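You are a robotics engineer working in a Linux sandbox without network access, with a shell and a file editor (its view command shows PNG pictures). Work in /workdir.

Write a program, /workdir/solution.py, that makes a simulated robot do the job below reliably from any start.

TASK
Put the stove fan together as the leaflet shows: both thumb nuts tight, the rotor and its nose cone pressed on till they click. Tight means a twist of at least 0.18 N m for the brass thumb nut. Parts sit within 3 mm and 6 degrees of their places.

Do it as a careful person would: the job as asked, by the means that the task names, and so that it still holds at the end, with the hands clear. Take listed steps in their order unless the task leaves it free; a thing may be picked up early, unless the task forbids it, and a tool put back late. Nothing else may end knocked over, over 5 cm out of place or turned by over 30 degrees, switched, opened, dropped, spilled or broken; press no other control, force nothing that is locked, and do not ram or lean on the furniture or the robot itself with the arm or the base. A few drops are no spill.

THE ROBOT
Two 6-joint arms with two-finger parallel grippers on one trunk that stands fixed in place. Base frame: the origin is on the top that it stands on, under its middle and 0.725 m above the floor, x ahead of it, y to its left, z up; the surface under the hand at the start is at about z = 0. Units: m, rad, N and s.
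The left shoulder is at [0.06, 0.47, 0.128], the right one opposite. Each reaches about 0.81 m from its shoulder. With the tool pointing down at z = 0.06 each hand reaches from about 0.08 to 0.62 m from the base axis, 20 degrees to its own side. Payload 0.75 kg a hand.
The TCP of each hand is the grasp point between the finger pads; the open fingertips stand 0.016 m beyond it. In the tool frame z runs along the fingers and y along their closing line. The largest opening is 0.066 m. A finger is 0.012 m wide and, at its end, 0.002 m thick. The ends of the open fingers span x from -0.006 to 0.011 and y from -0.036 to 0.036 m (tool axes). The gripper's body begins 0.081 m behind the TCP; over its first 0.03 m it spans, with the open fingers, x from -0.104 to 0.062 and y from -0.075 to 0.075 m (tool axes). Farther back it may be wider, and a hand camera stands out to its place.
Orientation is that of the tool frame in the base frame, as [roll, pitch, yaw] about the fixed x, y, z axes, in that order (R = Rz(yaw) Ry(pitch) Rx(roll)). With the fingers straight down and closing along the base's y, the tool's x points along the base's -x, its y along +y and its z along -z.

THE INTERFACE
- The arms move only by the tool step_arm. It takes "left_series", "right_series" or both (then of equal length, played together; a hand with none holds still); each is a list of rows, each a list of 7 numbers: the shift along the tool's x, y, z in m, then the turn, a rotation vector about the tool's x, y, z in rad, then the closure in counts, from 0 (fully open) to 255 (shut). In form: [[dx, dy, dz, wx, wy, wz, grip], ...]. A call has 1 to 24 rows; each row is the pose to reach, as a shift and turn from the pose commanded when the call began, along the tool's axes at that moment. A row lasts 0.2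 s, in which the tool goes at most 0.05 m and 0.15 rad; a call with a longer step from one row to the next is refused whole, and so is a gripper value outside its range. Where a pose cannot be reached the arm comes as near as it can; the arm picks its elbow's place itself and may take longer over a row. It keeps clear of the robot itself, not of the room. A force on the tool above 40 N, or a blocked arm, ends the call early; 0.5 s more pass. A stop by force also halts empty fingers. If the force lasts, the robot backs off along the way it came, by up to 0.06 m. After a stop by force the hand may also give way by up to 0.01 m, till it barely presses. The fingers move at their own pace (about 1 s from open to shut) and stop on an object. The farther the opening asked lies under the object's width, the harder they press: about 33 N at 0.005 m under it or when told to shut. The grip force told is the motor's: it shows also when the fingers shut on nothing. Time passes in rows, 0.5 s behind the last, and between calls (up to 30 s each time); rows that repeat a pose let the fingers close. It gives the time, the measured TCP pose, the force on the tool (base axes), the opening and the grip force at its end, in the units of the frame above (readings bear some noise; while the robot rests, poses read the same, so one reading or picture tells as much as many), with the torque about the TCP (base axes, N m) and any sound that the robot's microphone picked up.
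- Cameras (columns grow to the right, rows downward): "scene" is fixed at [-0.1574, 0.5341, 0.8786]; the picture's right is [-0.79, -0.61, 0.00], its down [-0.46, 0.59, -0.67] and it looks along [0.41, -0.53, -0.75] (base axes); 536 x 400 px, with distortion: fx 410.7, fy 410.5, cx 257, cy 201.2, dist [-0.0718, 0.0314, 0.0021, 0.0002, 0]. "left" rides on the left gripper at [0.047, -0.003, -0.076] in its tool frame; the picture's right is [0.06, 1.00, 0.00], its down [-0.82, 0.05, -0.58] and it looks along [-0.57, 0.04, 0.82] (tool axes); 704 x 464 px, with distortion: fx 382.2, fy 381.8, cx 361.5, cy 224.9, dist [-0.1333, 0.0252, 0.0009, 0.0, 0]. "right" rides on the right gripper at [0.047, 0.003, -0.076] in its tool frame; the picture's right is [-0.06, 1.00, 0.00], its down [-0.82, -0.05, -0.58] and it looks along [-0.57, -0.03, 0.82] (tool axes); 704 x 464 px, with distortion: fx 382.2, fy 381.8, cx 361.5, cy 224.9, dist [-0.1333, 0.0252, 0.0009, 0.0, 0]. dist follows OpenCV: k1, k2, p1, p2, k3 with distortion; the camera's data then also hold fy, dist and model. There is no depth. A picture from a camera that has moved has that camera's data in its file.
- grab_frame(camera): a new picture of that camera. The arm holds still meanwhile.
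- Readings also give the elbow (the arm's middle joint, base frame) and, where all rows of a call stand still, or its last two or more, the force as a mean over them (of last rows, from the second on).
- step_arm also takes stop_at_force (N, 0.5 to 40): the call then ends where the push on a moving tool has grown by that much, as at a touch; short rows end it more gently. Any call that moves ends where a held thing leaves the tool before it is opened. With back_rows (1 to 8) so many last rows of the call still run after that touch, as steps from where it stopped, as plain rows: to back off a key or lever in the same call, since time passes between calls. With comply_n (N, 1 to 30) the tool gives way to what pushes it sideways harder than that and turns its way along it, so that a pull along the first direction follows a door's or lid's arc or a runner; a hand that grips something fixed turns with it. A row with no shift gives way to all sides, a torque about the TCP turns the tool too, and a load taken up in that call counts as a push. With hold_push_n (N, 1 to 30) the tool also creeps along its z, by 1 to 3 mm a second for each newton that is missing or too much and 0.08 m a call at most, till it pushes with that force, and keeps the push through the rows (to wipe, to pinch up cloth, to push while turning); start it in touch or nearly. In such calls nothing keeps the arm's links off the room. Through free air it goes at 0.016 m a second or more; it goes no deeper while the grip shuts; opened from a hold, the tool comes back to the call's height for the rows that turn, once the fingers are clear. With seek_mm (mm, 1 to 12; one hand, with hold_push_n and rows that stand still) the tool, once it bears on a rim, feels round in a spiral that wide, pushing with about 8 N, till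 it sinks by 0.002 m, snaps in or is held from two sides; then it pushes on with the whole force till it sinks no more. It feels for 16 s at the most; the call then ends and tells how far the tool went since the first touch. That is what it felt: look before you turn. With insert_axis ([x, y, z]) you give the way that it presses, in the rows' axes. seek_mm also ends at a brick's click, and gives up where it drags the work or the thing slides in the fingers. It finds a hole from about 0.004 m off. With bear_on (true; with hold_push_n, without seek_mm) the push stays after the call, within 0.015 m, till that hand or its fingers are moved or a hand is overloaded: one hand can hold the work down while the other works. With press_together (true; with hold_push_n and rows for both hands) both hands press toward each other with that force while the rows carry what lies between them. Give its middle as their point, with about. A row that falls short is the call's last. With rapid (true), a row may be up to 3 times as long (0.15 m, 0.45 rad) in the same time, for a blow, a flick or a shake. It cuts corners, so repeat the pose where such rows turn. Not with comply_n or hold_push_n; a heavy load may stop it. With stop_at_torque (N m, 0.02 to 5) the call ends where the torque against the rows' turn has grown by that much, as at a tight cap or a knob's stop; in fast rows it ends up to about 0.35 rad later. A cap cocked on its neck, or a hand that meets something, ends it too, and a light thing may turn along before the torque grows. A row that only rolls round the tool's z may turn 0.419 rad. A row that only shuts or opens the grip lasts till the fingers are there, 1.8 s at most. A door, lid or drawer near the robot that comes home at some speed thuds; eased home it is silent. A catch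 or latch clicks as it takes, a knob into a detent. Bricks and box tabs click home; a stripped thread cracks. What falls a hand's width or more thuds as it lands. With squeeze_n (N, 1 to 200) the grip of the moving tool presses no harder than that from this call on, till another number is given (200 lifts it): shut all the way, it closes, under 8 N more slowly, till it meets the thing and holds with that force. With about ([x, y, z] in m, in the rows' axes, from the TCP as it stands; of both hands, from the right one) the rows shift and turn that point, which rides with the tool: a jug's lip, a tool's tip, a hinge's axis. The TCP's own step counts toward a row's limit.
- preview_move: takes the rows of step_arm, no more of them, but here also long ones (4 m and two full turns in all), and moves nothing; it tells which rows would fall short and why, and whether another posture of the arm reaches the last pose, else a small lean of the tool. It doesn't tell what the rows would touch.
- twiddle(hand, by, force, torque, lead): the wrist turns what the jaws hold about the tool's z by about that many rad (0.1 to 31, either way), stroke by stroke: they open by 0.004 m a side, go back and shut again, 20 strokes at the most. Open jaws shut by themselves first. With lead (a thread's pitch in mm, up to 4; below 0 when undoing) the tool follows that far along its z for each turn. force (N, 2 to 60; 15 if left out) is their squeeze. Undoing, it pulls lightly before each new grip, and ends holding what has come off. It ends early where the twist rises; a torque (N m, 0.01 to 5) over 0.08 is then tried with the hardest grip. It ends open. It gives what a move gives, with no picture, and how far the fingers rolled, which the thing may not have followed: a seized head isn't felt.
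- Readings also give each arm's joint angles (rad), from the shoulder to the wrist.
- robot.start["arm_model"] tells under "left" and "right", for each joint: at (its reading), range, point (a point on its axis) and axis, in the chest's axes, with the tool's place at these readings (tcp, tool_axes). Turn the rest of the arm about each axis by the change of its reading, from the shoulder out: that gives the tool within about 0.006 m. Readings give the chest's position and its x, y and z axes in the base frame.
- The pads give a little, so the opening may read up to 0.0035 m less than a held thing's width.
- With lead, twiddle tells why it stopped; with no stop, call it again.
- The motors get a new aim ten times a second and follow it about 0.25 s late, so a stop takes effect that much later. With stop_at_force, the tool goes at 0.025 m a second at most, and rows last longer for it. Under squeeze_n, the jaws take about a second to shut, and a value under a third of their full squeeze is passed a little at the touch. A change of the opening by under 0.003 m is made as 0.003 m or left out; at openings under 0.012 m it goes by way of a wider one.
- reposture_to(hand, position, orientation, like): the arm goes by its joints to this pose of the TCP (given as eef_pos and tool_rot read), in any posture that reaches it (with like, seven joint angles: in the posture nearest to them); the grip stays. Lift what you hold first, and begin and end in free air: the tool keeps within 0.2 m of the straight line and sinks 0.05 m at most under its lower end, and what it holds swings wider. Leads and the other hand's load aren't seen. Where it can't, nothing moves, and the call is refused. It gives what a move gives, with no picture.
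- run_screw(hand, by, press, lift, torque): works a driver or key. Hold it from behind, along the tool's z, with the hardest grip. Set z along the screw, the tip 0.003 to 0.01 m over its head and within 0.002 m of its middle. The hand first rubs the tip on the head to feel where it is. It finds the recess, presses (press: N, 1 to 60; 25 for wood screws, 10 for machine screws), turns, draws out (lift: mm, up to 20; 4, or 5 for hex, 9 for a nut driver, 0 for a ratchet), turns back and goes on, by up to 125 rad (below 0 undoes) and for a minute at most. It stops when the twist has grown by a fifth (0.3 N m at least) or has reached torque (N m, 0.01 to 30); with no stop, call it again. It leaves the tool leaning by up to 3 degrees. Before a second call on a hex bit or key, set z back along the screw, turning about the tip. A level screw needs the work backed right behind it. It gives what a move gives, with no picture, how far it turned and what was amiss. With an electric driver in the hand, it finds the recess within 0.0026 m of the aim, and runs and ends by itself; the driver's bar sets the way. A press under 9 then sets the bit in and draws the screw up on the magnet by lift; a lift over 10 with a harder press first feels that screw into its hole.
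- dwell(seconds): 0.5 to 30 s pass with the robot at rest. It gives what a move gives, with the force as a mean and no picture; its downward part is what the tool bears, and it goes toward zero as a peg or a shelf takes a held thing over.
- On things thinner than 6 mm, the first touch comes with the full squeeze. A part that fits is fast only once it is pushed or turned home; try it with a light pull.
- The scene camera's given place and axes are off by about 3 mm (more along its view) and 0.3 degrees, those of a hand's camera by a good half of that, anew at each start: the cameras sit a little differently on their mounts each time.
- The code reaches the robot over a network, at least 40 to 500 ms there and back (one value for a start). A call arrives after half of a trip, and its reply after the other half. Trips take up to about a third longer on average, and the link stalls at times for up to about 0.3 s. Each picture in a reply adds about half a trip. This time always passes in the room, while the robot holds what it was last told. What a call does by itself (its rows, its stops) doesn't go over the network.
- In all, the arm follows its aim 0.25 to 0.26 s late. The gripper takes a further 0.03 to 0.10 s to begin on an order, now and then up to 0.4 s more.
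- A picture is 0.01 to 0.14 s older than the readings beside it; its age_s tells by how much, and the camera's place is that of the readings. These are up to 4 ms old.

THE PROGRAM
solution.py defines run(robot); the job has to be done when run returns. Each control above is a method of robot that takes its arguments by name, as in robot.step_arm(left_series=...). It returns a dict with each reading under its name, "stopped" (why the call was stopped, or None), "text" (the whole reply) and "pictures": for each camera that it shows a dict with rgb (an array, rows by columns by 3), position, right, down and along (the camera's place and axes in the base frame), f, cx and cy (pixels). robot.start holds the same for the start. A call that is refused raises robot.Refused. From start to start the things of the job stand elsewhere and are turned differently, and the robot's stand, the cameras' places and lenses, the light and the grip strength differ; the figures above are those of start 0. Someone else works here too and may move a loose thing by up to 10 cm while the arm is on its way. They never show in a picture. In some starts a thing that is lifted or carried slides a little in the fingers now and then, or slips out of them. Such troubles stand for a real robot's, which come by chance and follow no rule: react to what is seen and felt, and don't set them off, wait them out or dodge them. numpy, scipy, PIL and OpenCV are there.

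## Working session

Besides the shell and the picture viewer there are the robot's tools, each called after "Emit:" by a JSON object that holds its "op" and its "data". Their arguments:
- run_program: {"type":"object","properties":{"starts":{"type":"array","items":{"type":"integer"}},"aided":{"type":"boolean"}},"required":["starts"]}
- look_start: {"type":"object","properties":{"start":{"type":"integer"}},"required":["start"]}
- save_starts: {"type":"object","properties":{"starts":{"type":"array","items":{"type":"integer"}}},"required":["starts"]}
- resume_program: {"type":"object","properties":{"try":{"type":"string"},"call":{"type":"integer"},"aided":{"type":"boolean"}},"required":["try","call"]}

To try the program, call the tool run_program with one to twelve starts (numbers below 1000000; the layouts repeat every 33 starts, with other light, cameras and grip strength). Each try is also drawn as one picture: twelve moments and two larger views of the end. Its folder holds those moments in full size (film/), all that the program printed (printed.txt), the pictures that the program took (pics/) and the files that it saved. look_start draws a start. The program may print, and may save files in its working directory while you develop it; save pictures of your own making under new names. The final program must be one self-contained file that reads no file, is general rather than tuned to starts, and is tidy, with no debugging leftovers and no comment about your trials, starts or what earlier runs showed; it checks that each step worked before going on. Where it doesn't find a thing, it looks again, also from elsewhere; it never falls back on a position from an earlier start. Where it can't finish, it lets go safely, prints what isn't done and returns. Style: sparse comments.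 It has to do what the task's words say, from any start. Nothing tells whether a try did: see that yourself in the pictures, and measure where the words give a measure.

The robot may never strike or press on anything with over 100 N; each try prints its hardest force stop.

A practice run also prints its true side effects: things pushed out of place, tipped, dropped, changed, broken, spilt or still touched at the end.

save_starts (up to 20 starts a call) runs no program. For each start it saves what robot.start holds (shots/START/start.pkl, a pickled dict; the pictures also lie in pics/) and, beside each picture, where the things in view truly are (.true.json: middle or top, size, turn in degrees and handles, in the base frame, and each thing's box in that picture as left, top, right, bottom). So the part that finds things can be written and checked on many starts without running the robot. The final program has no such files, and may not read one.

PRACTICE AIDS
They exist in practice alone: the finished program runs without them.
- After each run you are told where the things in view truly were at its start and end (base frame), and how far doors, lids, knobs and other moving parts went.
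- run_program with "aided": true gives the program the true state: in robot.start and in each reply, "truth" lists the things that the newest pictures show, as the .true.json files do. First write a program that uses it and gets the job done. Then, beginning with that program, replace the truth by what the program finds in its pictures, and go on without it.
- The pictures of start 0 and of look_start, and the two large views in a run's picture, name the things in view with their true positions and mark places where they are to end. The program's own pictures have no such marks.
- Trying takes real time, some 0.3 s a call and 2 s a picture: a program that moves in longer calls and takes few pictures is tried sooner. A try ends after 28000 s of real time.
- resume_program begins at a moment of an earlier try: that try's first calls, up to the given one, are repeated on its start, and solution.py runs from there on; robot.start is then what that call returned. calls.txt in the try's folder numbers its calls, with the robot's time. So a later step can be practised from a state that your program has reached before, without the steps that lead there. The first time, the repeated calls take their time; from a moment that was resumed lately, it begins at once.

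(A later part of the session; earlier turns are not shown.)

```bash
cd /workdir/src; cat d_arm.py
```

```text
# ---------------------------------------------------------------- arms

CHAIN = ((2, (0, 0, 0)), (1, (0, 0, 0)), (1, (0.0595, 0, 0.3)), (2, (0, 0, 0.3)), (1, (0, 0, 0)), (2, (0, 0, 0.1997)))
LOWEST = np.array([-2.9, -1.7, 0.4, -2.9, -1.75, -2.93])
HIGHEST = np.array([2.9, 1.15, 3.0, 2.9, 2.12, 2.93])
SOFT = np.array([0, 3.0, 1.7, 3.0, 3.3, 0]) * 1e-3  # rad per N m of gravity
DROOP = np.array([0, 2.0, 0.5, 0, 0, 0]) * 1e-3
STICK = np.array([2, 7, 7, 3, 4, 2]) * 1e-3  # half the friction band
STICK_LOAD = np.array([0, 1.7, 0, 0, 0, 0]) * 1e-3
GAINS = np.array([135, 220, 340, 42, 115, 10.4])  # N m per rad
SHOULDER, WRIST = np.eye(6)[[1, 5]]
OPEN = 0.066
PADS = np.array([0, 0, 0.01])
ARM_ERRORS = np.r_[15, 15, 20, 40, 40, 50,  # joint offsets
                   6, 6, 5, 6, 6, 1,  # base
                   1.3, 1.3, 1.5, 3, 3, 3,  # camera
                   0.1, 1.5, 2, 3, 5, 0.1,  # sag under gravity
                   [0.5] * 6] * 1e-3  # encoder rounding


def links(q):
    """The frame behind each joint, from the shoulder."""
    T, frames = np.eye(4), []
    for j, (axis, offset) in enumerate(CHAIN):
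        T = T @ pose(about(axis, q[..., j]), offset)
        frames.append(T)
    return frames


def screws(frames):
    axes = np.array([T[:3, axis] for T, (axis, _) in zip(frames, CHAIN)])
    return np.c_[np.cross([T[:3, 3] for T in frames], axes), axes].T


def gravity(q, load=0.0):
    """Each joint's torque from the weight that it carries."""
    frames = links(q)
    S, torque = screws(frames), np.zeros(6)
    for link, at, mass in ((1, (0.03, 0, 0.15), 0.8), (2, (0, 0, 0.15), 0.7), (4, (0, 0, 0.1), 0.2),
                           (5, (-0.01, 0, -0.1), 0.7), (5, (0, 0, 0.01), load)):
        weight = -9.81 * mass * UP
        torque[:link + 1] += (np.r_[weight, np.cross(apply(frames[link], np.array(at)), weight)] @ S)[:link + 1]
    return torque


def postures(T):
    """The joint angles, elbow up, that put the tool at T (from the shoulder)."""
    upper, bend = np.hypot(0.3, 0.0595), np.arctan2(0.0595, 0.3)
    wrist = T[:3, 3] - 0.1997 * T[:3, 2]
    c = (wrist @ wrist - upper ** 2 - 0.09) / (0.6 * upper)
    if abs(c) >= 1:
        return []
    e, swing = np.arccos(c), np.arctan2(wrist[1], wrist[0])
    lean = np.arctan2(norm(wrist[:2]), wrist[2]) - np.arctan2(0.3 * np.sin(e), upper + 0.3 * c)
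    M = (about(2, swing) @ about(1, lean + e)).T @ T[:3, :3]
    a, b, c = np.arctan2(M[1, 2], M[0, 2]), tilt(M), np.arctan2(M[2, 1], -M[2, 0])
    return [np.array([swing, lean - bend, e + bend, *hand]) for hand in ((a, b, c), (wrap(a + PI), -b, wrap(c + PI)))]


def hand_spheres(width):
    """Spheres (x, y, z, radius) that cover the gripper, in the tool frame."""
    balls = [(x, y, -103, 22) for x in (-15, 15) for y in (-54, -18, 18, 54)]
    balls += [(x, y, z, 22) for x in (-82, -50, 41) for y in (-10, 10) for z in (-103, -135)]
    balls += [(0, 0, z, 42) for z in (-135, -170, -205)]
    for side in (-1, 1):
        for z, half, thick in ((13, 4, 2.5), (6, 5, 3), (-2, 6, 4), (-12, 8, 5.5), (-24, 10, 7.5), (-40, 13, 10), (-62, 18, 14)):
            balls += [(2 + s * half, side * (width / MM / 2 + thick), z, thick) for s in (-1, 0, 1)]
    return np.array(balls) * MM


@cache
def finger_shape(width):
    """Both fingers, this many mm apart, in the tool frame."""
    return Shape([np.vstack([box(-4, 8, s * width / 2, s * (width / 2 + 3), 15, 16),
                             box(-32, 32, s * width / 2, s * (width / 2 + 28), -60, -59)]) for s in (-1, 1)], step=500)


class Arm:
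    """One arm. Joint angles have the right arm's signs; poses are true poses as far as they are known."""

    trim, clicked, swaying = np.zeros(6), False, False
    shyness = 0.0  # more room that it leaves round its foot

    def __init__(self, robot, name, belief):
        start = robot.start
        self.robot, self.name = robot, name
        self.side = 1 if name == 'left' else -1
        self.signs = np.array([-self.side, 1, 1, -self.side, 1, -self.side])
        self.shoulder = shift(*np.add(start['arm_model'][name]['point'][1], start['chest position']))
        self.error = np.zeros(len(ARM_ERRORS))
        self.error[19:21] = 1e-3
        self.rows = belief.add(self, ARM_ERRORS)
        self.grip, self.load, self.held_width = 0, 0.0, 0.0
        self.held = self.hold = self.origin = self.command = self.mount = None
        self.read(start)

    def correct(self, change):
        self.error = self.error + change

    def read(self, reply):
        self.reply = reply
        self.width = reply[self.name + '_width']
        q = np.delete(reply[self.name + '_joint angles'], 2) * self.signs
        frames = [self.shoulder @ T for T in links(q)]
        S, at = screws(frames), frames[5][:3, 3]
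        J = S[:3] + np.cross(S[3:].T, at).T
        self.q = q + J.T @ np.linalg.solve(J @ J.T + 0.05 * np.eye(3), reply[self.name + '_eef_pos'] - at)

    def base(self):
        return self.shoulder @ twist(self.error[6:12])

    def bias(self, q):
        return self.error[:6] + self.error[18:24] * gravity(q, self.load) + self.error[24:]

    def tool(self, q=None):
        q = self.q if q is None else q
        return self.base() @ links(q + self.bias(q))[5]

    def lens(self):
        return self.mount @ twist(self.error[12:18])

    def eye(self):
        return self.tool() @ self.lens()

    def eye_jacobian(self):
        """How the camera moves in the base frame with each of the arm's errors."""
        S = screws([self.base() @ T for T in links(self.q + self.bias(self.q))])
        return np.hstack([S, adjoint(self.base()), adjoint(self.eye()), S * gravity(self.q, self.load), S])

    def reach(self, T, near=None):
        """Joint angles for the tool pose T, or None."""
        found = [q - self.bias(q) for q in postures(inv(self.base()) @ T)]
        found = [q for q in found if (q > LOWEST).all() and (q < HIGHEST).all()]
        if near is None:
            return min((q for q in found if abs(q[3]) < 1.9), key=lambda q: abs(q[3]), default=None)
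        return min((q for q in found if abs(q - near).max() < 1.5), key=lambda q: norm(q - near), default=None)

    def joints(self, T):
        q = self.reach(T, self.q)
        if q is None:
            raise Failed(f'the {self.name} arm cannot reach its goal')
        return q

    def spheres(self, q, width=None):
        """Centres (for one posture or many) and radii of spheres that cover the arm and what it holds."""
        frames = links(q + self.error[:6])
        hand = hand_spheres(self.width if width is None else width)
        if self.held:
            hand = np.vstack([hand, np.pad(apply(self.hold, self.held.shape.P[::7]), ((0, 0), (0, 1)))])
        forearm = np.linspace(0, 0.3, 7)[:, None] * UP
        centres = np.concatenate([apply(frames[2], forearm), apply(frames[5], hand[:, :3])], -2)
        return apply(self.base(), centres), np.r_[np.full(7, 0.04), hand[:, 3]]

    def keep_out(self, q):
        """Where KEEP_OUT lies for the true hand, since the robot guards its body by its own readings."""
        hand = self.tool(q)[:3, 3]
        outward = unit((hand - self.shoulder[:3, 3]) * [1, 1, 0])
        return shift(*hand - (self.shoulder @ links(q)[5])[:3, 3] + self.shyness * (outward + UP))

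    def aim(self, q, way):
        """The command at which the joints come to rest at q after moving this way (0: held still)."""
        torque = gravity(q, self.load)
        return q - DROOP - SOFT * torque + way * (STICK + STICK_LOAD * abs(torque))

    def jump(self, q):
        """Goes by the joints, through free air."""
        command = self.aim(q, np.sign(q - self.q) * (abs(q - self.q) > 0.01))
        T = self.shoulder @ links(command)[5]
        try:
            reply = self.robot.reposture_to(hand=self.name, position=T[:3, 3].tolist(),
                                            orientation=Rotation.from_matrix(T[:3, :3]).as_euler('xyz').tolist(),
                                            like=np.insert(command * self.signs, 2, 0).tolist())
        except self.robot.Refused:
            if self.command is None:
                self.command = self.q
            return self.send([command])
        self.finish(reply, command)
        self.swaying = True

    def listen(self, reply):
        self.clicked |= any('snap' in line or 'click' in line for line in reply['text'].splitlines() if 'heard' in line)
        return reply

    def finish(self, reply, command, may_stop=False):
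        self.read(self.listen(reply))
        barred = f'{self.name} hand out of reach' in reply['text']
        self.command, self.swaying = None if reply['stopped'] or barred else command, False
        DBG('lag', self)
        if self.held and self.width < self.held_width - 0.005:
            thing, self.held, self.load = self.held, None, 0.0
            thing.T = self.tool() @ self.hold
            raise Lost(thing, 'slipped out of the fingers')
        if barred:
            self.shyness = min(self.shyness + 0.006, 0.02)
            raise Failed(f'the {self.name} arm fell short of its goal')
        if reply['stopped'] and not may_stop:
            raise Failed(f"the {self.name} arm was stopped: {reply['stopped']}")

    def series(self, commands):
        back = inv(links(self.command)[5])
        return {self.name + '_series': [[*untwist(back @ links(c)[5]).tolist(), self.grip] for c in commands]}

    def send(self, commands):
        """Plays joint commands, one a row, with rows added where a step is long."""
        if self.command is None:
            self.jump(self.q)
        path = []
        for before, after in zip([self.command] + commands, commands):
            step = abs(after - before)
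            n = int(max(step.sum() / 0.14, step @ [0.75, 0.8, 0.5, 0.2, 0.2, 0] / 0.045)) + 1
            path += list(np.linspace(before, after, n + 1)[1:])
        for k in range(0, len(path), 24):
            self.finish(self.robot.step_arm(**self.series(path[k:k + 24])), path[k:k + 24][-1])

    def follow(self, path, relax=True):
        """Moves through joint angles, leaning each command against its joint's friction."""
        path = np.array([self.q] + list(path))
        moving = np.ptp(path, axis=0) > 0.003
        ways = np.sign(np.diff(path, axis=0)) * moving
        commands = [self.aim(self.q, 0.7 * ways[0])] + [self.aim(q, way) for q, way in zip(path[1:], ways)]
        self.send(commands + [commands[-1]] + [self.aim(path[-1], 0.5 * ways[-1])] * relax)

    def glide(self, q):
        """Goes by the joints, gently."""
        self.follow(np.linspace(self.q, q, 2 + int(abs((q - self.q) / [1, 1, 1, 2, 2, 3]).max() / 0.04))[1:])

    def line(self, goal, step=0.008, start=None):
        """Moves the tool along a straight line."""
        start = self.tool() if start is None else start
        span = untwist(inv(start) @ goal)
        n = int(max(norm(span[:3]), 0.1 * norm(span[3:])) / step) + 1
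        self.follow([self.joints(between(start, goal, (k + 1) / n)) for k in range(n)])

    def roll(self, angle, step=0.4, **options):
        """Turns the wrist alone. Returns whether it was stopped."""
        n = int(abs(angle) / step) + 1
        rows = [[0, 0, 0, 0, 0, angle * min(k + 1, n) / n, self.grip] for k in range(n + 1)]
        self.finish(self.robot.step_arm(**{self.name + '_series': rows}, **options), self.command + angle * WRIST, bool(options))
        return bool(self.reply['stopped'])

    def pressing(self, force, torque=(0, 0, 0), q=None):
        """The command with which the tool bears on something with this force and torque."""
        q = self.q if q is None else q
        give = np.r_[force, torque] @ self.point_jacobian(q, PADS) / GAINS
        return self.aim(q, np.clip(give / STICK, -0.5, 0.5)) + give

    def relax(self):
        self.send([self.aim(self.q, 0)] * 2)

    def ease(self):
        """Takes the shoulder's push off, without moving."""
        self.send([np.where(SHOULDER, np.minimum(self.aim(self.q, 0.7 * SHOULDER), self.still()), self.still())] * 2)

    def point_jacobian(self, q, point):
        """How a point of the tool moves and the tool turns with each joint."""
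        frames = [self.base() @ T for T in links(q + self.bias(q))]
        S = screws(frames)
        return np.vstack([S[:3] + np.cross(S[3:].T, apply(frames[5], point)).T, S[3:]])

    def hover(self, goal, point, rise):
        """The posture from which the shoulder alone lowers a point of the tool by `rise` to its goal."""
        q = self.joints(goal)
        return q + SHOULDER * rise / self.point_jacobian(q, point)[2, 1]

    def still(self):
        return self.aim(self.q, 0) if self.command is None else self.command

    def nudge(self, target, which):
        """Backs the chosen joints off and lands them anew, always from the same side."""
        way, goal = np.array([1, -1, -1, 1, 1, 1]), target - self.trim
        rows = ([self.aim(goal - way * 0.016, -way)] * 2
                + [self.aim(goal - way * back, way) for back in (0.012, 0.008, 0.004, 0, 0)] + [self.aim(goal, 0)])
        self.send([np.where(which, row, self.still()) for row in rows])
        self.trim = np.clip(self.trim + 0.4 * which * np.clip(self.q - target, -0.01, 0.01), -0.012, 0.012)

    def settle(self, goal, point, within, lean=0.02, least=0.002, level=False):
        """Brings a point of the tool in line with its goal, at least `least` short of it.

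        The rest of the way is down by the shoulder alone, or along the fingers if the hand is level."""
        ideal = self.joints(goal)
        J = self.point_jacobian(ideal, point)
        if level:
            J = np.kron(np.eye(2), goal[:3, :3].T) @ J
            short, retreat = -J[2], -np.linalg.inv(J)[:, 2]
        else:
            short, retreat = J[2], SHOULDER / J[2, 1]
            J = J - np.outer(J[:, 1], J[2]) / J[2, 1]
        for within in within + np.linspace(0, 0.03, 25) ** 2:
            off = self.q - ideal
            if abs(off).max() > 0.15:
                raise Failed(f'the {self.name} arm does not get to its goal')
            miss = J @ off
            DBG('settle', miss, off, short @ off)
            if norm(miss[:2]) < within and norm(miss[3:5]) < lean and abs(miss[5]) < 15 * within + level and short @ off > least:
                return
            change = -np.linalg.solve(J[[0, 1, 5], 3:], miss[[0, 1, 5]])
            target = self.q + np.r_[0, 0, 0, change]
            which = abs(target - self.q) > np.array([1, 1, 1, 2.5, 2.5, 10]) * within
            if short @ off < least:
                target, which = ideal + (least + 0.004) * retreat, retreat != 0
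            elif not which.any() or norm((miss + J[:, 3:] @ change)[3:5]) > lean:
                target, which = ideal, abs(off) > np.array([0.002, 0.005 if level else 9, 0.005, 0.003, 0.003, 0.01])
            self.nudge(target, which)

    def lower(self, height, point, push, free=0.0):
        """Lowers a point of the tool by the shoulder alone. Past the free way it pushes with about `push` N. Returns what is left."""
        lever = -self.point_jacobian(self.q, point)[2, 1]
        give = 0.005 + push * lever / GAINS[1]
        command = np.where(SHOULDER, self.aim(self.q, SHOULDER), self.still())
        for _ in range(30):
            left = apply(self.tool(), point)[2] - height
            excess = command[1] - self.aim(self.q, SHOULDER)[1]
            DBG('lower', left, excess)
            if left < 0.001 or excess > give:
                break
            step, free = max(min(left / lever, give + 0.003 - excess + free / lever), 0.002), 0
            before, command = command, command + step * SHOULDER
            self.send(list(np.linspace(before, command, 2 + int(step / 0.005))[1:]) + [command])
        return left

    def descend(self, goal, rise, within, push):
        """Brings the open fingers down to their goal. Returns how far they stayed above it."""
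        for _ in range(3):
            self.line(self.tool(self.hover(goal, PADS, rise)))
            self.settle(goal, PADS, within, 0.025)
            left = self.lower(apply(goal, PADS)[2], PADS, push, rise)
            if left > -0.0018:
                break
        return left

    def set_fingers(self, width):
        self.grip = int(round(255 * np.clip(1 - width / OPEN, 0, 1)))
        self.send([self.still()] * 3)

    def photograph(self, belief):
        if self.swaying:
            self.finish(self.robot.dwell(seconds=0.5), self.command)
        picture = self.listen(self.robot.grab_frame(camera=self.name))['pictures'][self.name]
        axes = Rotation.from_matrix(np.c_[picture['right'], picture['down'], picture['along']]).as_matrix()
        camera = inv(self.shoulder) @ pose(axes, picture['position'])
        if self.mount is None:
            self.mount = inv(links(self.q)[5]) @ camera
        for _ in range(2):
            frames = links(self.q)
            S = adjoint(inv(frames[5])) @ screws(frames)
            miss = untwist(inv(frames[5]) @ camera @ inv(self.mount))
            self.q = self.q + np.linalg.solve(S.T @ S + 1e-3 * np.eye(6), S.T @ miss)
        view = View(picture)
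        view.arm, view.q = self, self.q
        view.mask_fingers(inv(self.lens()), self.width)
        self.recall(view, belief)
        return view

    def recall(self, view, belief):
        """Takes the arm as standing where it took this picture."""
        self.q = view.q
        self.error = np.r_[self.error[:24], np.zeros(6)]
        belief.reset(self.rows[24:], ARM_ERRORS[24:])


# ---------------------------------------------------------------- what is known

class Belief:
    """The joint covariance of the arms' errors and the things' poses."""

    def __init__(self):
        self.P, self.members = np.zeros((0, 0)), []

    def add(self, member, sigma):
        rows = len(self.P) + np.arange(len(sigma))
        self.P = np.pad(self.P, (0, len(sigma)))
        self.members.append(member)
        self.reset(rows, sigma)
        return rows

    def reset(self, rows, sigma):
        self.P[rows, :] = self.P[:, rows] = 0
        self.loosen(rows, sigma)

    def loosen(self, rows, sigma):
        self.P[rows, rows] += np.square(sigma)

    def save(self):
        return self.P.copy(), [(member, {k: v for k, v in vars(member).items() if k in ('T', 'error')}) for member in self.members]

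    def restore(self, saved):
        self.P, self.members = saved[0].copy(), [member for member, _ in saved[1]]
        for member, state in saved[1]:
            vars(member).update(state)

    def tie(self, thing, parent, sigma):
        """The thing's place now follows from its parent's, within sigma."""
        self.derive(thing, adjoint(inv(thing.T) @ parent.T), parent.rows, sigma)

    def leave(self, thing, arm, sigma):
        """The thing now stands on the table where this arm has left it, within sigma."""
        A = (adjoint(inv(thing.T)) @ arm.eye_jacobian()) * np.array([1, 1, 0, 0, 0, 1])[:, None]
        self.derive(thing, A, arm.rows, sigma)

    def derive(self, thing, A, rows, sigma):
        self.P[thing.rows] = A @ self.P[rows]
        self.P[:, thing.rows] = self.P[:, rows] @ A.T
        self.loosen(thing.rows, sigma)

    def shake(self, things, sigma):
        """These things may have moved together, by a twist of the first."""
        G = np.zeros((len(self.P), 6))
        for thing in things:
            G[thing.rows] = adjoint(inv(thing.T) @ things[0].T) * sigma
        self.P += G @ G.T

    def expect(self, arm, thing):
        """The thing's pose before the camera, its Jacobian and its covariance."""
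        H = np.zeros((6, len(self.P)))
        H[:, arm.rows] = -adjoint(inv(thing.T)) @ arm.eye_jacobian()
        H[:, thing.rows] = np.eye(6)
        return inv(arm.eye()) @ thing.T, H, H @ self.P @ H.T + np.diag(thing.roughness ** 2)

    def level(self, thing):
        """The thing is known to stand flat on the table."""
        H = np.eye(len(self.P))[thing.rows]
        spread, info = H @ self.P @ H.T + 1e-10 * np.eye(6), np.diag([0, 0, 1e8, 1e6, 1e6, 0])
        flat = shift(z=-thing.T[2, 3]) @ upright(thing.T)
        self.update(H, spread, np.linalg.solve(info + np.linalg.inv(spread), info @ untwist(inv(thing.T) @ flat)), info)

    def update(self, H, spread, offset, info):
        gain = self.P @ H.T
        change = gain @ np.linalg.solve(spread, offset)
        self.P -= gain @ info @ np.linalg.inv(np.eye(6) + spread @ info) @ gain.T
        self.P = (self.P + self.P.T) / 2
        for member in self.members:
            member.correct(change[member.rows])


class Thing:
    place, facing = None, 0.0  # where on the fan it goes
    run_down, twist = False, 0.0  # of a nut
    clicked = False

    def __init__(self, kind, T, sigma, belief):
        self.kind, self.shape, self.T = kind, SHAPES[kind], T
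        self.rows = belief.add(self, sigma)
        self.roughness = np.repeat([0.15, 1.5], 3) * (0.02 if kind == 'leaflet' else 0.001)
        self.present, self.mounted = True, False

    def correct(self, change):
        self.T = self.T @ twist(change)
```

```bash
cd /workdir/src; cat f_hands.py
```

```text
# ---------------------------------------------------------------- moving and handling

# Lookouts of an arm: distance and bearing from its shoulder, pitch and roll of the hand, height.
LOOKOUTS = [(0.32, 0.15, 0.2, 0.6, 0.28), (0.38, 0.55, 0.2, -0.5, 0.28), (0.45, 0.7, 0.05, 0.0, 0.28),
            (0.42, 0.8, 0.0, 1.6, 0.28), (0.42, 1.0, -0.15, -0.6, 0.28), (0.38, 1.3, 0.1, 0.4, 0.28),
            (0.22, 1.25, 0.0, -0.2, 0.28), (0.22, 0.65, 0.2, 0.3, 0.28), (0.26, 0.65, 0.0, 1.7, 0.28),
            (0.2, 0.0, 0.1, 0.2, 0.28)]
FINGERTIP = 0.015
# kind: height of the fingertips on it, its width there, turns of the hand (None: any), mass, room for the fingers on the fan
GRASPS = {'stand': (0.096, 0.0358, (0, PI), 0.5, 0), 'tile': (-0.0025, 0.04, (PI / 2, -PI / 2), 0.02, 0.012),
          'sink': (0.010, 0.04, (0, PI), 0.15, 0.016), 'motor': (0.017, 0.028, (PI / 2, -PI / 2), 0.05, 0.007),
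          'strap': (0.008, 0.0357, (PI / 2, -PI / 2), 0.02, 0.006), 'spacer': (0.004, 0.015, None, 0.01, 0.014),
          'nut': (0.0075, 0.0255, None, 0.03, 0.014), 'rotor': (0.013, 0.024, np.arange(3) * 2 * PI / 3, 0.03, 0.02),
          'cone': (0.002, 0.022, None, 0.01, 0.02)}
GRASPS.update({kind: (max(SHAPES[kind].core - 0.005, 0.002), width, (0, PI) if tip < PI else None, *rest)
               for kind, (_, tip, _) in FALLEN.items() for _, width, _, *rest in [GRASPS[kind.split()[0]]]})
LEEWAY = np.array([0.08, 0.08, 0.16, 1.1, 0.08, 0.08])  # kept from the joints' limits in plans
ASLANT, STEEPEST = (0.25, -0.25, 0.45, -0.45), (0.65, -0.92)  # leans of the hand over the table


class Hands(Scene):
    """Collision-free moves, looks, picking up and setting down."""

    surveyed = False
    whim = 0.0  # how freely the hands choose among ways to grip

    def clearance(self, arm, path, width=None, touched=(), extra=()):
        """The smallest gap round the arm at each posture. Where things are to be touched, the fingers may reach them and the table."""
        centres, radii = arm.spheres(np.array(path), width)
        gaps = np.where(radii < 0.007 * bool(touched), 1, centres[..., 2] - radii)
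        solids = [(t.shape, t.T, 0.02 * (t in touched)) for t in self.things]
        folded = max(path, key=lambda q: q[2])
        solids += [(shape, T, 0) for shape, T in [(FIXTURES, np.eye(4)), (KEEP_OUT, arm.keep_out(folded)), *extra]]
        for shape, T, least in solids:
            local = apply(inv(T), centres)
            near = (norm(local - shape.middle) < shape.size + radii + 0.04) & (radii >= least)
            if near.any():
                gaps[near] = np.minimum(gaps[near], shape.distance(local[near]) - np.broadcast_to(radii, near.shape)[near])
        return gaps.min(-1)

    def apart(self, arm, path, postures=None):
        """The gap, at each posture of the path, to the other arm as it stands or in any of the given postures."""
        other = self.other(arm)
        (a, ra), (b, rb) = arm.spheres(np.array(path)), other.spheres(np.array(postures or [other.q]))
        gaps = cdist(a.reshape(-1, 3), b.reshape(-1, 3)) - np.tile(rb, len(b))
        return (gaps.min(1).reshape(len(a), -1) - ra).min(1)

    def passable(self, arm, stops, margin):
        path = np.vstack([np.linspace(a, b, 2 + int(abs((b - a) / [1, 1, 1, 2, 2, 4]).max() / 0.025))
                          for a, b in zip(stops, stops[1:])])
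        gaps = np.minimum(self.clearance(arm, path), self.apart(arm, path))
        gone = np.r_[0, np.cumsum(norm(np.diff(links(path)[5][:, :3, 3], axis=0)))]
        need = np.minimum(margin, np.minimum(gaps[0] + 0.15 * gone, gaps[-1] + 0.15 * (gone[-1] - gone)) - 0.002)
        return (gaps >= need).all()

    def route(self, arm, goal):
        """Postures that lead to the goal through free air."""
        for attempt in range(420):
            stops = []
            for s in ([], [0.5], [0, 1], [0], [1], [0, 0.5, 1])[attempt % 6]:
                near = arm.q + s * (goal - arm.q)
                T = arm.tool(near) @ shift(z=-self.chance.uniform(0, min(0.0005 * attempt, 0.08)))
                inward = unit((arm.shoulder[:3, 3] - T[:3, 3]) * [1, 1, 0])
                T[2, 3] = max(T[2, 3], min(0.12 + 0.01 * attempt, 0.32) * self.chance.uniform(0.75 * (attempt < 60), 1))
                T[:3, 3] += inward * self.chance.uniform(0, min(0.004 * attempt, 0.2) * (1 if s == 0.5 else 0.5))
                stops.append(arm.reach(T, near))
            if all(q is not None for q in stops):
                if self.passable(arm, [arm.q, *stops, goal], np.interp(attempt, [180, 420], [0.025, 0.008])):
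                    return stops + [goal]
        raise Failed(f'no free way for the {arm.name} arm')

    def travel(self, arm, goal):
        if goal is None:
            raise Failed(f'the {arm.name} arm cannot reach its goal')
        if self.apart(arm, [goal])[0] < 0.02:
            self.take_over(arm)
        for q in self.route(arm, goal):
            if arm.held:
                arm.glide(q)
            else:
                arm.jump(q)

    def lookout(self, arm, distance, bearing, pitch, roll, height):
        T = arm.shoulder @ turn(2, -arm.side * bearing) @ shift(distance, 0, height - arm.shoulder[2, 3])
        return arm.reach(T @ turn(1, pitch) @ turn(2, -arm.side * roll) @ pose(DOWN))

    def park(self, arm):
        home = self.lookout(arm, *LOOKOUTS[-1])
        if abs(arm.q - home).max() > 0.1:
            self.travel(arm, home)

    def take_over(self, arm):
        """Clears the other arm out of this one's way."""
        self.park(self.other(arm))

    def look(self, arm, *first):
        """Takes a picture and learns from it. Returns the given things' scores."""
        self.belief.loosen(arm.rows[:6], np.full(6, 2e-4))
        self.view = arm.photograph(self.belief)
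        if arm.held:
            self.measure_hold(arm, 0.5)
        return self.study(self.view, *first)

    def confirm(self, arm, *things):
        """Makes sure by a picture that things are where they are thought to be."""
        for _ in range(2):
            scores = self.look(arm, *things)
            if min(scores) > 0.33:
                return
            missing = things[np.argmax(np.less_equal(scores, 0.33))]
            self.belief.shake(self.fan if missing is self.stand else [missing], ON_TABLE * [0.15, 0.15, 0, 0, 0, 0.4])
        raise Lost(missing, 'is not where it was')

    def holds(self, thing, leans=(0,)):
        """Poses in the hand at which the thing may be gripped."""
        tip, _, turns, *_ = GRASPS[thing.kind]
        for lean in leans:
            pivot = tip + 0.005 + 0.006 * abs(lean) * (thing.kind in ('rotor', 'strap'))
            pivot = max(pivot, (0.009 if lean else 0.005) - thing.T[2, 3])
            for a in (np.arange(12) * PI / 6 if turns is None or (lean and thing.kind == 'rotor') else turns):
                grip = shift(z=pivot) @ turn(2, a) @ pose(DOWN) @ turn(1, lean)
                yield inv(grip @ shift(0 if thing.kind == 'nut' else -0.0015, 0, 0.005 - FINGERTIP))

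    def above(self, arm, T, rise):
        """A posture that stands back from the tool pose T, drawn in toward the shoulder if need be."""
        inward = unit((arm.shoulder[:3, 3] - T[:3, 3]) * [1, 1, 0])
        best = near = arm.reach(T)
        for pull in (0.45, 0.3, 0.15, 0) if near is not None else ():
            q = arm.reach(shift(*rise * (pull * inward - T[:3, 2])) @ T, near)
            if best is near or (q is not None and q[2] > 0.6):
                best = q
        return best

    def access(self, arm, thing, T, hold, extra=()):
        """How awkward it is to grip the thing at T this way (None: impossible), and the opening for it."""
        tool, on_fan = upright(T) @ inv(hold), T[2, 3] > 0.1
        low = arm.reach(tool)
        if low is None or arm.reach(shift(z=0.03) @ tool) is None:
            return None, 0
        high = self.above(arm, tool, 0.07)
        if high is None or not all(((q > LOWEST + LEEWAY) & (q < HIGHEST - LEEWAY)).all() for q in (low, high)):
            return None, 0
        own = [thing] + (self.fan if on_fan else self.all('rest') * (thing.kind == 'tile'))
        for spare in GRASPS[thing.kind][4:] if on_fan else (0.03, 0.016):
            opening = min(GRASPS[thing.kind][1] + spare, OPEN)
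            gap = self.clearance(arm, np.linspace(low, high, 5), opening, own, extra).min()
            if gap > 0.008:
                return 0.1 * abs(low[5]) + 0.5 / low[2] + 0.02 / min(gap, 0.04) + 4 * (PI - tilt(tool)), opening
        return None, 0

    def options(self, thing, T=None, arms=None, leans=(0,), extra=()):
        """The ways to pick a thing up: awkwardness, arm, pose in the hand."""
        found = [(self.access(arm, thing, thing.T if T is None else T, hold, extra)[0], arm, hold)
                 for arm in arms or self.arms for hold in self.holds(thing, leans)]
        return sorted(((cost + self.chance.uniform(0, self.whim), *way) for cost, *way in found if cost), key=lambda o: o[0])

    def pick(self, arm, thing, hold):
        _, width, turns, mass, _ = GRASPS[thing.kind]
        opening = self.access(arm, thing, thing.T, hold)[1] or OPEN
        doubt = ON_TABLE * [0.03, 0.03, 0, 0, 0, 0.1 * (turns is not None)]

        def goal():
            return upright(thing.T) @ inv(hold)

        self.take_over(arm)
        arm.set_fingers(OPEN)
        self.belief.loosen(thing.rows, doubt)
        self.travel(arm, self.above(arm, goal(), 0.07))
        self.confirm(arm, thing)
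        for allowed in (0.003, 0.003, 0.005):
            arm.line(arm.tool(self.above(arm, goal(), 0.045)))
            self.confirm(arm, thing)
            arm.set_fingers(opening)
            if arm.descend(goal(), 0.007, 0.0012, 7) > 0.0025:
                raise Lost(thing, 'cannot be reached by the fingers')
            off = untwist(inv(arm.tool()) @ thing.T @ inv(hold))
            arm.set_fingers(0)
            DBG('grip', thing.kind, arm.width, off)
            if abs(arm.width - width + 0.001) > 0.004:
                raise Lost(thing, 'is not between the fingers')
            arm.held, arm.hold, thing.present = thing, twist(off * [1, 0, 1, 0, 1, 0]) @ hold, False
            arm.held_width, arm.origin = arm.width, thing.T
            self.check_hold(arm, 0.3)
            if abs(apply(arm.hold @ inv(hold), PADS)[0]) < allowed:
                arm.load = mass
                return arm.line(shift(z=0.02) @ arm.tool(), 0.004)
            self.release(arm, opening - width, 0.045)
            thing.T = shift(z=arm.origin[2, 3] - thing.T[2, 3]) @ upright(thing.T)
            self.belief.loosen(thing.rows, 2 * doubt)
        raise Lost(thing, 'does not sit well in the fingers')

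    def hoist(self, arm, rise=0.055):
        arm.line(arm.tool(self.above(arm, arm.tool(), rise)))

    def check_hold(self, arm, doubt=1.0):
        self.view = arm.photograph(self.belief)
        self.measure_hold(arm, doubt)

    def measure_hold(self, arm, doubt):
        """Finds in the latest picture how the thing sits in the fingers."""
        view, shape = self.view, arm.held.shape
        A = adjoint(inv(arm.hold) @ shift(z=0.01))
        T, found, score = inv(arm.lens()) @ arm.hold, None, -1
        for slid in doubt, 1.5:
            sigma = np.array([2 * slid + 0.3, 0.7, 2 * slid + 0.3, 8, 80 * slid, 8]) * 1e-3
            if score < 0.5:
                fit = view.locate(shape, T, A @ np.diag(sigma ** 2) @ A.T, 4 + 20 * slid)
                found, score = fit if fit[1] > score + 0.15 else (found, score)
        DBG('hold', self, view, arm, found, score)
        P, uv, normals, weight, _ = view.outline(shape, T)
        moved = np.sqrt(weight @ ((view.project(apply(found, P)) - uv) * normals).sum(1) ** 2 / (weight.sum() + 1e-9))
        if score > 0.25 and (moved > 1 or doubt < 0.5):
            arm.hold = arm.lens() @ found

    def post_witness(self, arm, target, postures):
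        """Brings the other hand's camera to see a point of the fan from the side, clear of these postures of the arm."""
        witness = self.other(arm)
        for farther, gap, pitch, swing, roll, distance in product(
                (0, 0.06), (0.03, 0.015), (0.1, 0.25, 0.4, 0.6), (0.3, 0, 0.6, -0.3, 0.9), (0, 0.8, -0.8, 1.5, -1.5), (0.17, 0.2)):
            T = pose(about(2, -witness.side * (PI / 2 - swing)) @ about(1, PI / 2 + pitch) @ about(2, PI + roll))
            T[:3, 3] = target - apply(T @ witness.lens(), (distance + farther) * np.array([0, -0.3, 0.95]))
            q = witness.reach(T)
            if q is None or abs(q[5]) > 2.7:
                continue
            if self.clearance(witness, [q])[0] > 0.025 and self.apart(witness, [q], postures)[0] > gap:
                DBG('witness', gap, pitch, swing, roll, distance + farther)
                witness.set_fingers(OPEN)
                self.travel(witness, q)
                return self.confirm(witness, self.stand)
        raise Failed('there is no place to watch the fan from')

    def cross_check(self, arm):
        """Looks with both cameras and takes the held part to be where their lines of sight meet."""
        witness, shape = self.other(arm), arm.held.shape
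        self.look(arm, self.stand)
        self.look(witness, self.stand)
        part = arm.tool() @ arm.hold
        T, spread = inv(witness.eye()) @ part, np.diag([1.5, 1.5, 1.5, 12, 12, 12]) ** 2 * 1e-6
        found, score = self.view.locate(shape, T, spread, 9, self.blockers(witness, shape, T, [arm.held]))
        own, seen = apply(part, shape.middle), apply(witness.eye() @ found, shape.middle)
        A, B = (np.eye(3) - np.outer(ray, ray) for ray in unit(np.array([own - arm.eye()[:3, 3], seen - witness.eye()[:3, 3]])))
        change = np.linalg.solve(A + B, B @ (seen - own))
        DBG('cross', self, self.view, arm, found, score, change)
        if score > 0.35:
            arm.hold = inv(arm.tool()) @ shift(*change) @ part

    def release(self, arm, spare, rise):
        """Lets go and lifts the hand straight off."""
        thing = arm.held
        thing.T, thing.present = arm.tool() @ arm.hold, True
        arm.held, arm.load = None, 0.0
        arm.ease()
        arm.set_fingers(min(GRASPS[thing.kind][1] + spare, OPEN))
        arm.line(shift(z=0.025) @ arm.tool(), 0.004)
        self.hoist(arm, rise - 0.025)
        arm.set_fingers(OPEN)

    def set_down(self, arm, T):
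        """Stands the held thing down at T."""
        thing = arm.held
        low = self.above(arm, T @ inv(arm.hold), 0.02)
        if low is not None and abs(low - arm.q).max() < 2 and self.passable(arm, [arm.q, low], 0.011):
            arm.glide(low)
        else:
            self.hoist(arm)
            self.travel(arm, self.above(arm, T @ inv(arm.hold), 0.07))
        self.check_hold(arm)
        arm.line(shift(z=0.008) @ T @ inv(arm.hold))
        arm.lower(T[2, 3] - 0.004, arm.hold[:3, 3], 5)
        self.release(arm, 0.025, 0.07)
        thing.T = upright(thing.T)
        thing.T[2, 3] = T[2, 3]
        self.belief.leave(thing, arm, ON_TABLE * [0.1, 0.1, 1, 1, 1, 0.3 if GRASPS[thing.kind][2] is not None else 0.01])
        if thing.shape is SHAPES[thing.kind]:
            self.confirm(arm, thing)
        else:
            self.examine(thing)

    def withdraw(self, arm):
        """Draws the hand straight back from whatever it is at."""
        if not arm.held:
            arm.set_fingers(min(arm.width + 0.012, OPEN))
        for _ in range(4):
            if self.clearance(arm, [arm.q])[0] < 0.025:
                self.hoist(arm, 0.025)
        if not arm.held:
            arm.set_fingers(OPEN)

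    def close_views(self, thing):
        """Pictures of a thing from near by and from up to three sides."""
        middle, views, sights = apply(thing.T, thing.shape.middle), [], []
        for attempt in range(600):
            arm = views[0].arm if views else self.arms[attempt % 2]
            T = pose(rot(self.chance.normal(0, 0.2, 3)) @ about(2, self.chance.uniform(-PI, PI)) @ DOWN @ about(1, -0.2))
            T[:3, 3] = middle - apply(T @ arm.lens(), (0.12 + thing.shape.size + 0.0003 * attempt) * UP)
            q, eye = arm.reach(T), T @ arm.lens()
            if q is None or any(eye[:3, 2] @ sight > 0.75 for sight in sights) or self.clearance(arm, [q])[0] < 0.02:
                continue
            if not any(t.shape.hides(apply(inv(t.T), middle[None]), (inv(t.T) @ eye)[:3, 3])[0]
                       for t in self.things if t is not thing and middle[2] < 0.1):
                self.take_over(arm)
                self.travel(arm, q)
                views.append(arm.photograph(self.belief))
                sights.append(eye[:3, 2])
                if len(views) == 3:
                    break
        DBG('survey', views)
        return views

    def examine(self, thing):
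        """Looks closely at how a part lies, and finds it anew."""
        views = self.close_views(thing)
        self.forget(thing)
        self.find(thing.kind.split()[0], views, True, thing.T[:3, 3])
        DBG('examined', thing.kind, self.things[-1].kind, self.missing())

    def survey(self):
        """Looks over the whole table, each time from other places, for the things that are missing."""
        views, again = [], self.surveyed
        for arm in self.arms:
            self.park(arm)
        for arm in self.arms:
            for spot in LOOKOUTS if not arm.held else ():
                jitter = self.chance.uniform(-1, 1, 5) * [0.03, 0.12, 0.08, 0.4, 0.02] * again
                q = self.lookout(arm, *spot + jitter)
                if q is not None and self.clearance(arm, [q])[0] > 0.02:
                    self.travel(arm, q)
                    views.append(arm.photograph(self.belief))
        DBG('survey', views)
        self.surveyed = True
        for thing in [self.find(kind, views, again) for kind in self.missing()]:
            if again and thing and any(way.startswith(thing.kind) for way in FALLEN):
                self.examine(thing)

    def free_spots(self, thing):
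        """Poses on the table with room for the thing, nearest first."""
        others = [(t.shape, inv(t.T)) for t in self.things if t is not thing] + [(FIXTURES, np.eye(4))]
        spots = np.array(list(product(np.arange(0.1, 0.47, 0.03), np.arange(-0.42, 0.43, 0.03), np.arange(-5, 7) * PI / 6)))
        cost = norm(spots[:, :2] - thing.T[:2, 3]) + 0.05 * abs(spots[:, 2]) + self.chance.uniform(0, 0.03, len(spots))
        outline = thing.shape.P[::len(thing.shape.P) // 60]
        for x, y, angle in spots[np.argsort(cost)]:
            T = pose(about(2, angle + yaw(thing.T)), (x, y, 0))
            if all(shape.distance(apply(back @ T, outline)).min() > 0.035 for shape, back in others
                   if norm(apply(back, T[:3, 3]) - shape.middle) < shape.size + thing.shape.size + 0.1):
                yield T

    def find_spot(self, thing, ways, suits=None):
        """The nearest free place that suits, with some leeway, and one of the ways to grip that can set the thing down there."""
        refused, round_one = set(), GRASPS[thing.kind][2] is None
        for T in self.free_spots(thing) if ways else ():
            if tuple(T[:2, 3]) in refused:
                continue
            way = next((w for w in ways if self.access(w[1], thing, T, w[2])[0]), None)
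            if way and (not suits or all(suits(shift(x, y) @ T @ turn(2, 1500 * x * y)) for x, y in product((-0.007, 0.007), repeat=2))):
                return T, way
            if way and round_one:
                refused.add(tuple(T[:2, 3]))

    def move(self, thing, suits=None):
        """Carries a thing to the nearest free place that suits. Returns whether there is one."""
        for leans in (0,), ASLANT, STEEPEST:
            found = self.find_spot(thing, [way for arm in self.arms for way in self.options(thing, None, [arm], leans)[:3]], suits)
            if found:
                T, (_, arm, hold) = found
                DBG('move', thing.kind, arm.name, leans, thing.T[:2, 3], T[:2, 3])
                self.pick(arm, thing, hold)
                self.set_down(arm, T)
                return True

    def make_room(self, thing, neighbour):
        """Moves the neighbour away if it keeps the hands from the thing. Returns whether it did."""
        def frees(T):
            was, neighbour.T = neighbour.T, T
            ways = self.options(thing) or self.options(thing, leans=ASLANT + STEEPEST)
            neighbour.T = was
            return len(ways) > 1

        return not frees(neighbour.T) and frees(shift(x=2)) and self.move(neighbour, frees)

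    def shift_aside(self, thing, suits):
        """Moves a thing till its place suits. If need be a neighbour makes room, or it is passed to the other arm."""
        for _ in range(4):
            if suits(thing.T):
                return
            if self.move(thing, suits):
                continue
            fixed = [thing] + (self.fan if self.fan[1:] else [])
            if any(self.make_room(thing, t) for t in self.things if t.kind in GRASPS and t not in fixed):
                continue
            idle = [arm for arm in self.arms if not self.options(thing, None, [arm], ASLANT)]
            if not idle or not self.move(thing, lambda T: self.options(thing, T, idle, ASLANT)):
                break
        raise Failed(f'no way to move the {thing.kind}')

    def stand_up(self, thing):
        """Takes a fallen part with the hand leaning one way, and sets it down leaning the other way."""
        tip = FALLEN[thing.kind][1]
        leans = np.multiply(STEEPEST, min(1, tip / np.ptp(STEEPEST)))

        def ways(T):
            found = []
            for first, last in leans, leans[::-1]:
                for cost, arm, hold in self.options(thing, T, leans=[first])[:4]:
                    shape = Tipped(thing.shape, (inv(hold) @ turn(1, last - first) @ hold)[:3, :3], thing.shape.core)
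                    if shape.axis[2] > np.cos(tip - np.ptp(leans) + 0.1) or thing.kind == 'spacer on its side':
                        found.append((cost, arm, hold @ inv(shape.tipping), shape))
            return found

        self.shift_aside(thing, ways)
        found = self.find_spot(thing, ways(thing.T))
        if not found:
            raise Failed(f'no room to turn the {thing.kind} over')
        T, (_, arm, hold, shape) = found
        DBG('stand up', thing.kind, arm.name, thing.T[:2, 3], T[:2, 3])
        self.pick(arm, thing, hold @ shape.tipping)
        thing.shape, arm.hold, arm.origin = shape, arm.hold @ inv(shape.tipping), T
        self.set_down(arm, T)

    def put_back(self, arm):
        thing = arm.held
        self.check_hold(arm)
        found = [arm.origin] if arm.origin[2, 3] < 0.02 else self.find_spot(thing, [(0, arm, arm.hold)])
        if not found:
            raise Failed(f'no place to set the {thing.kind} down')
        self.set_down(arm, found[0])
```

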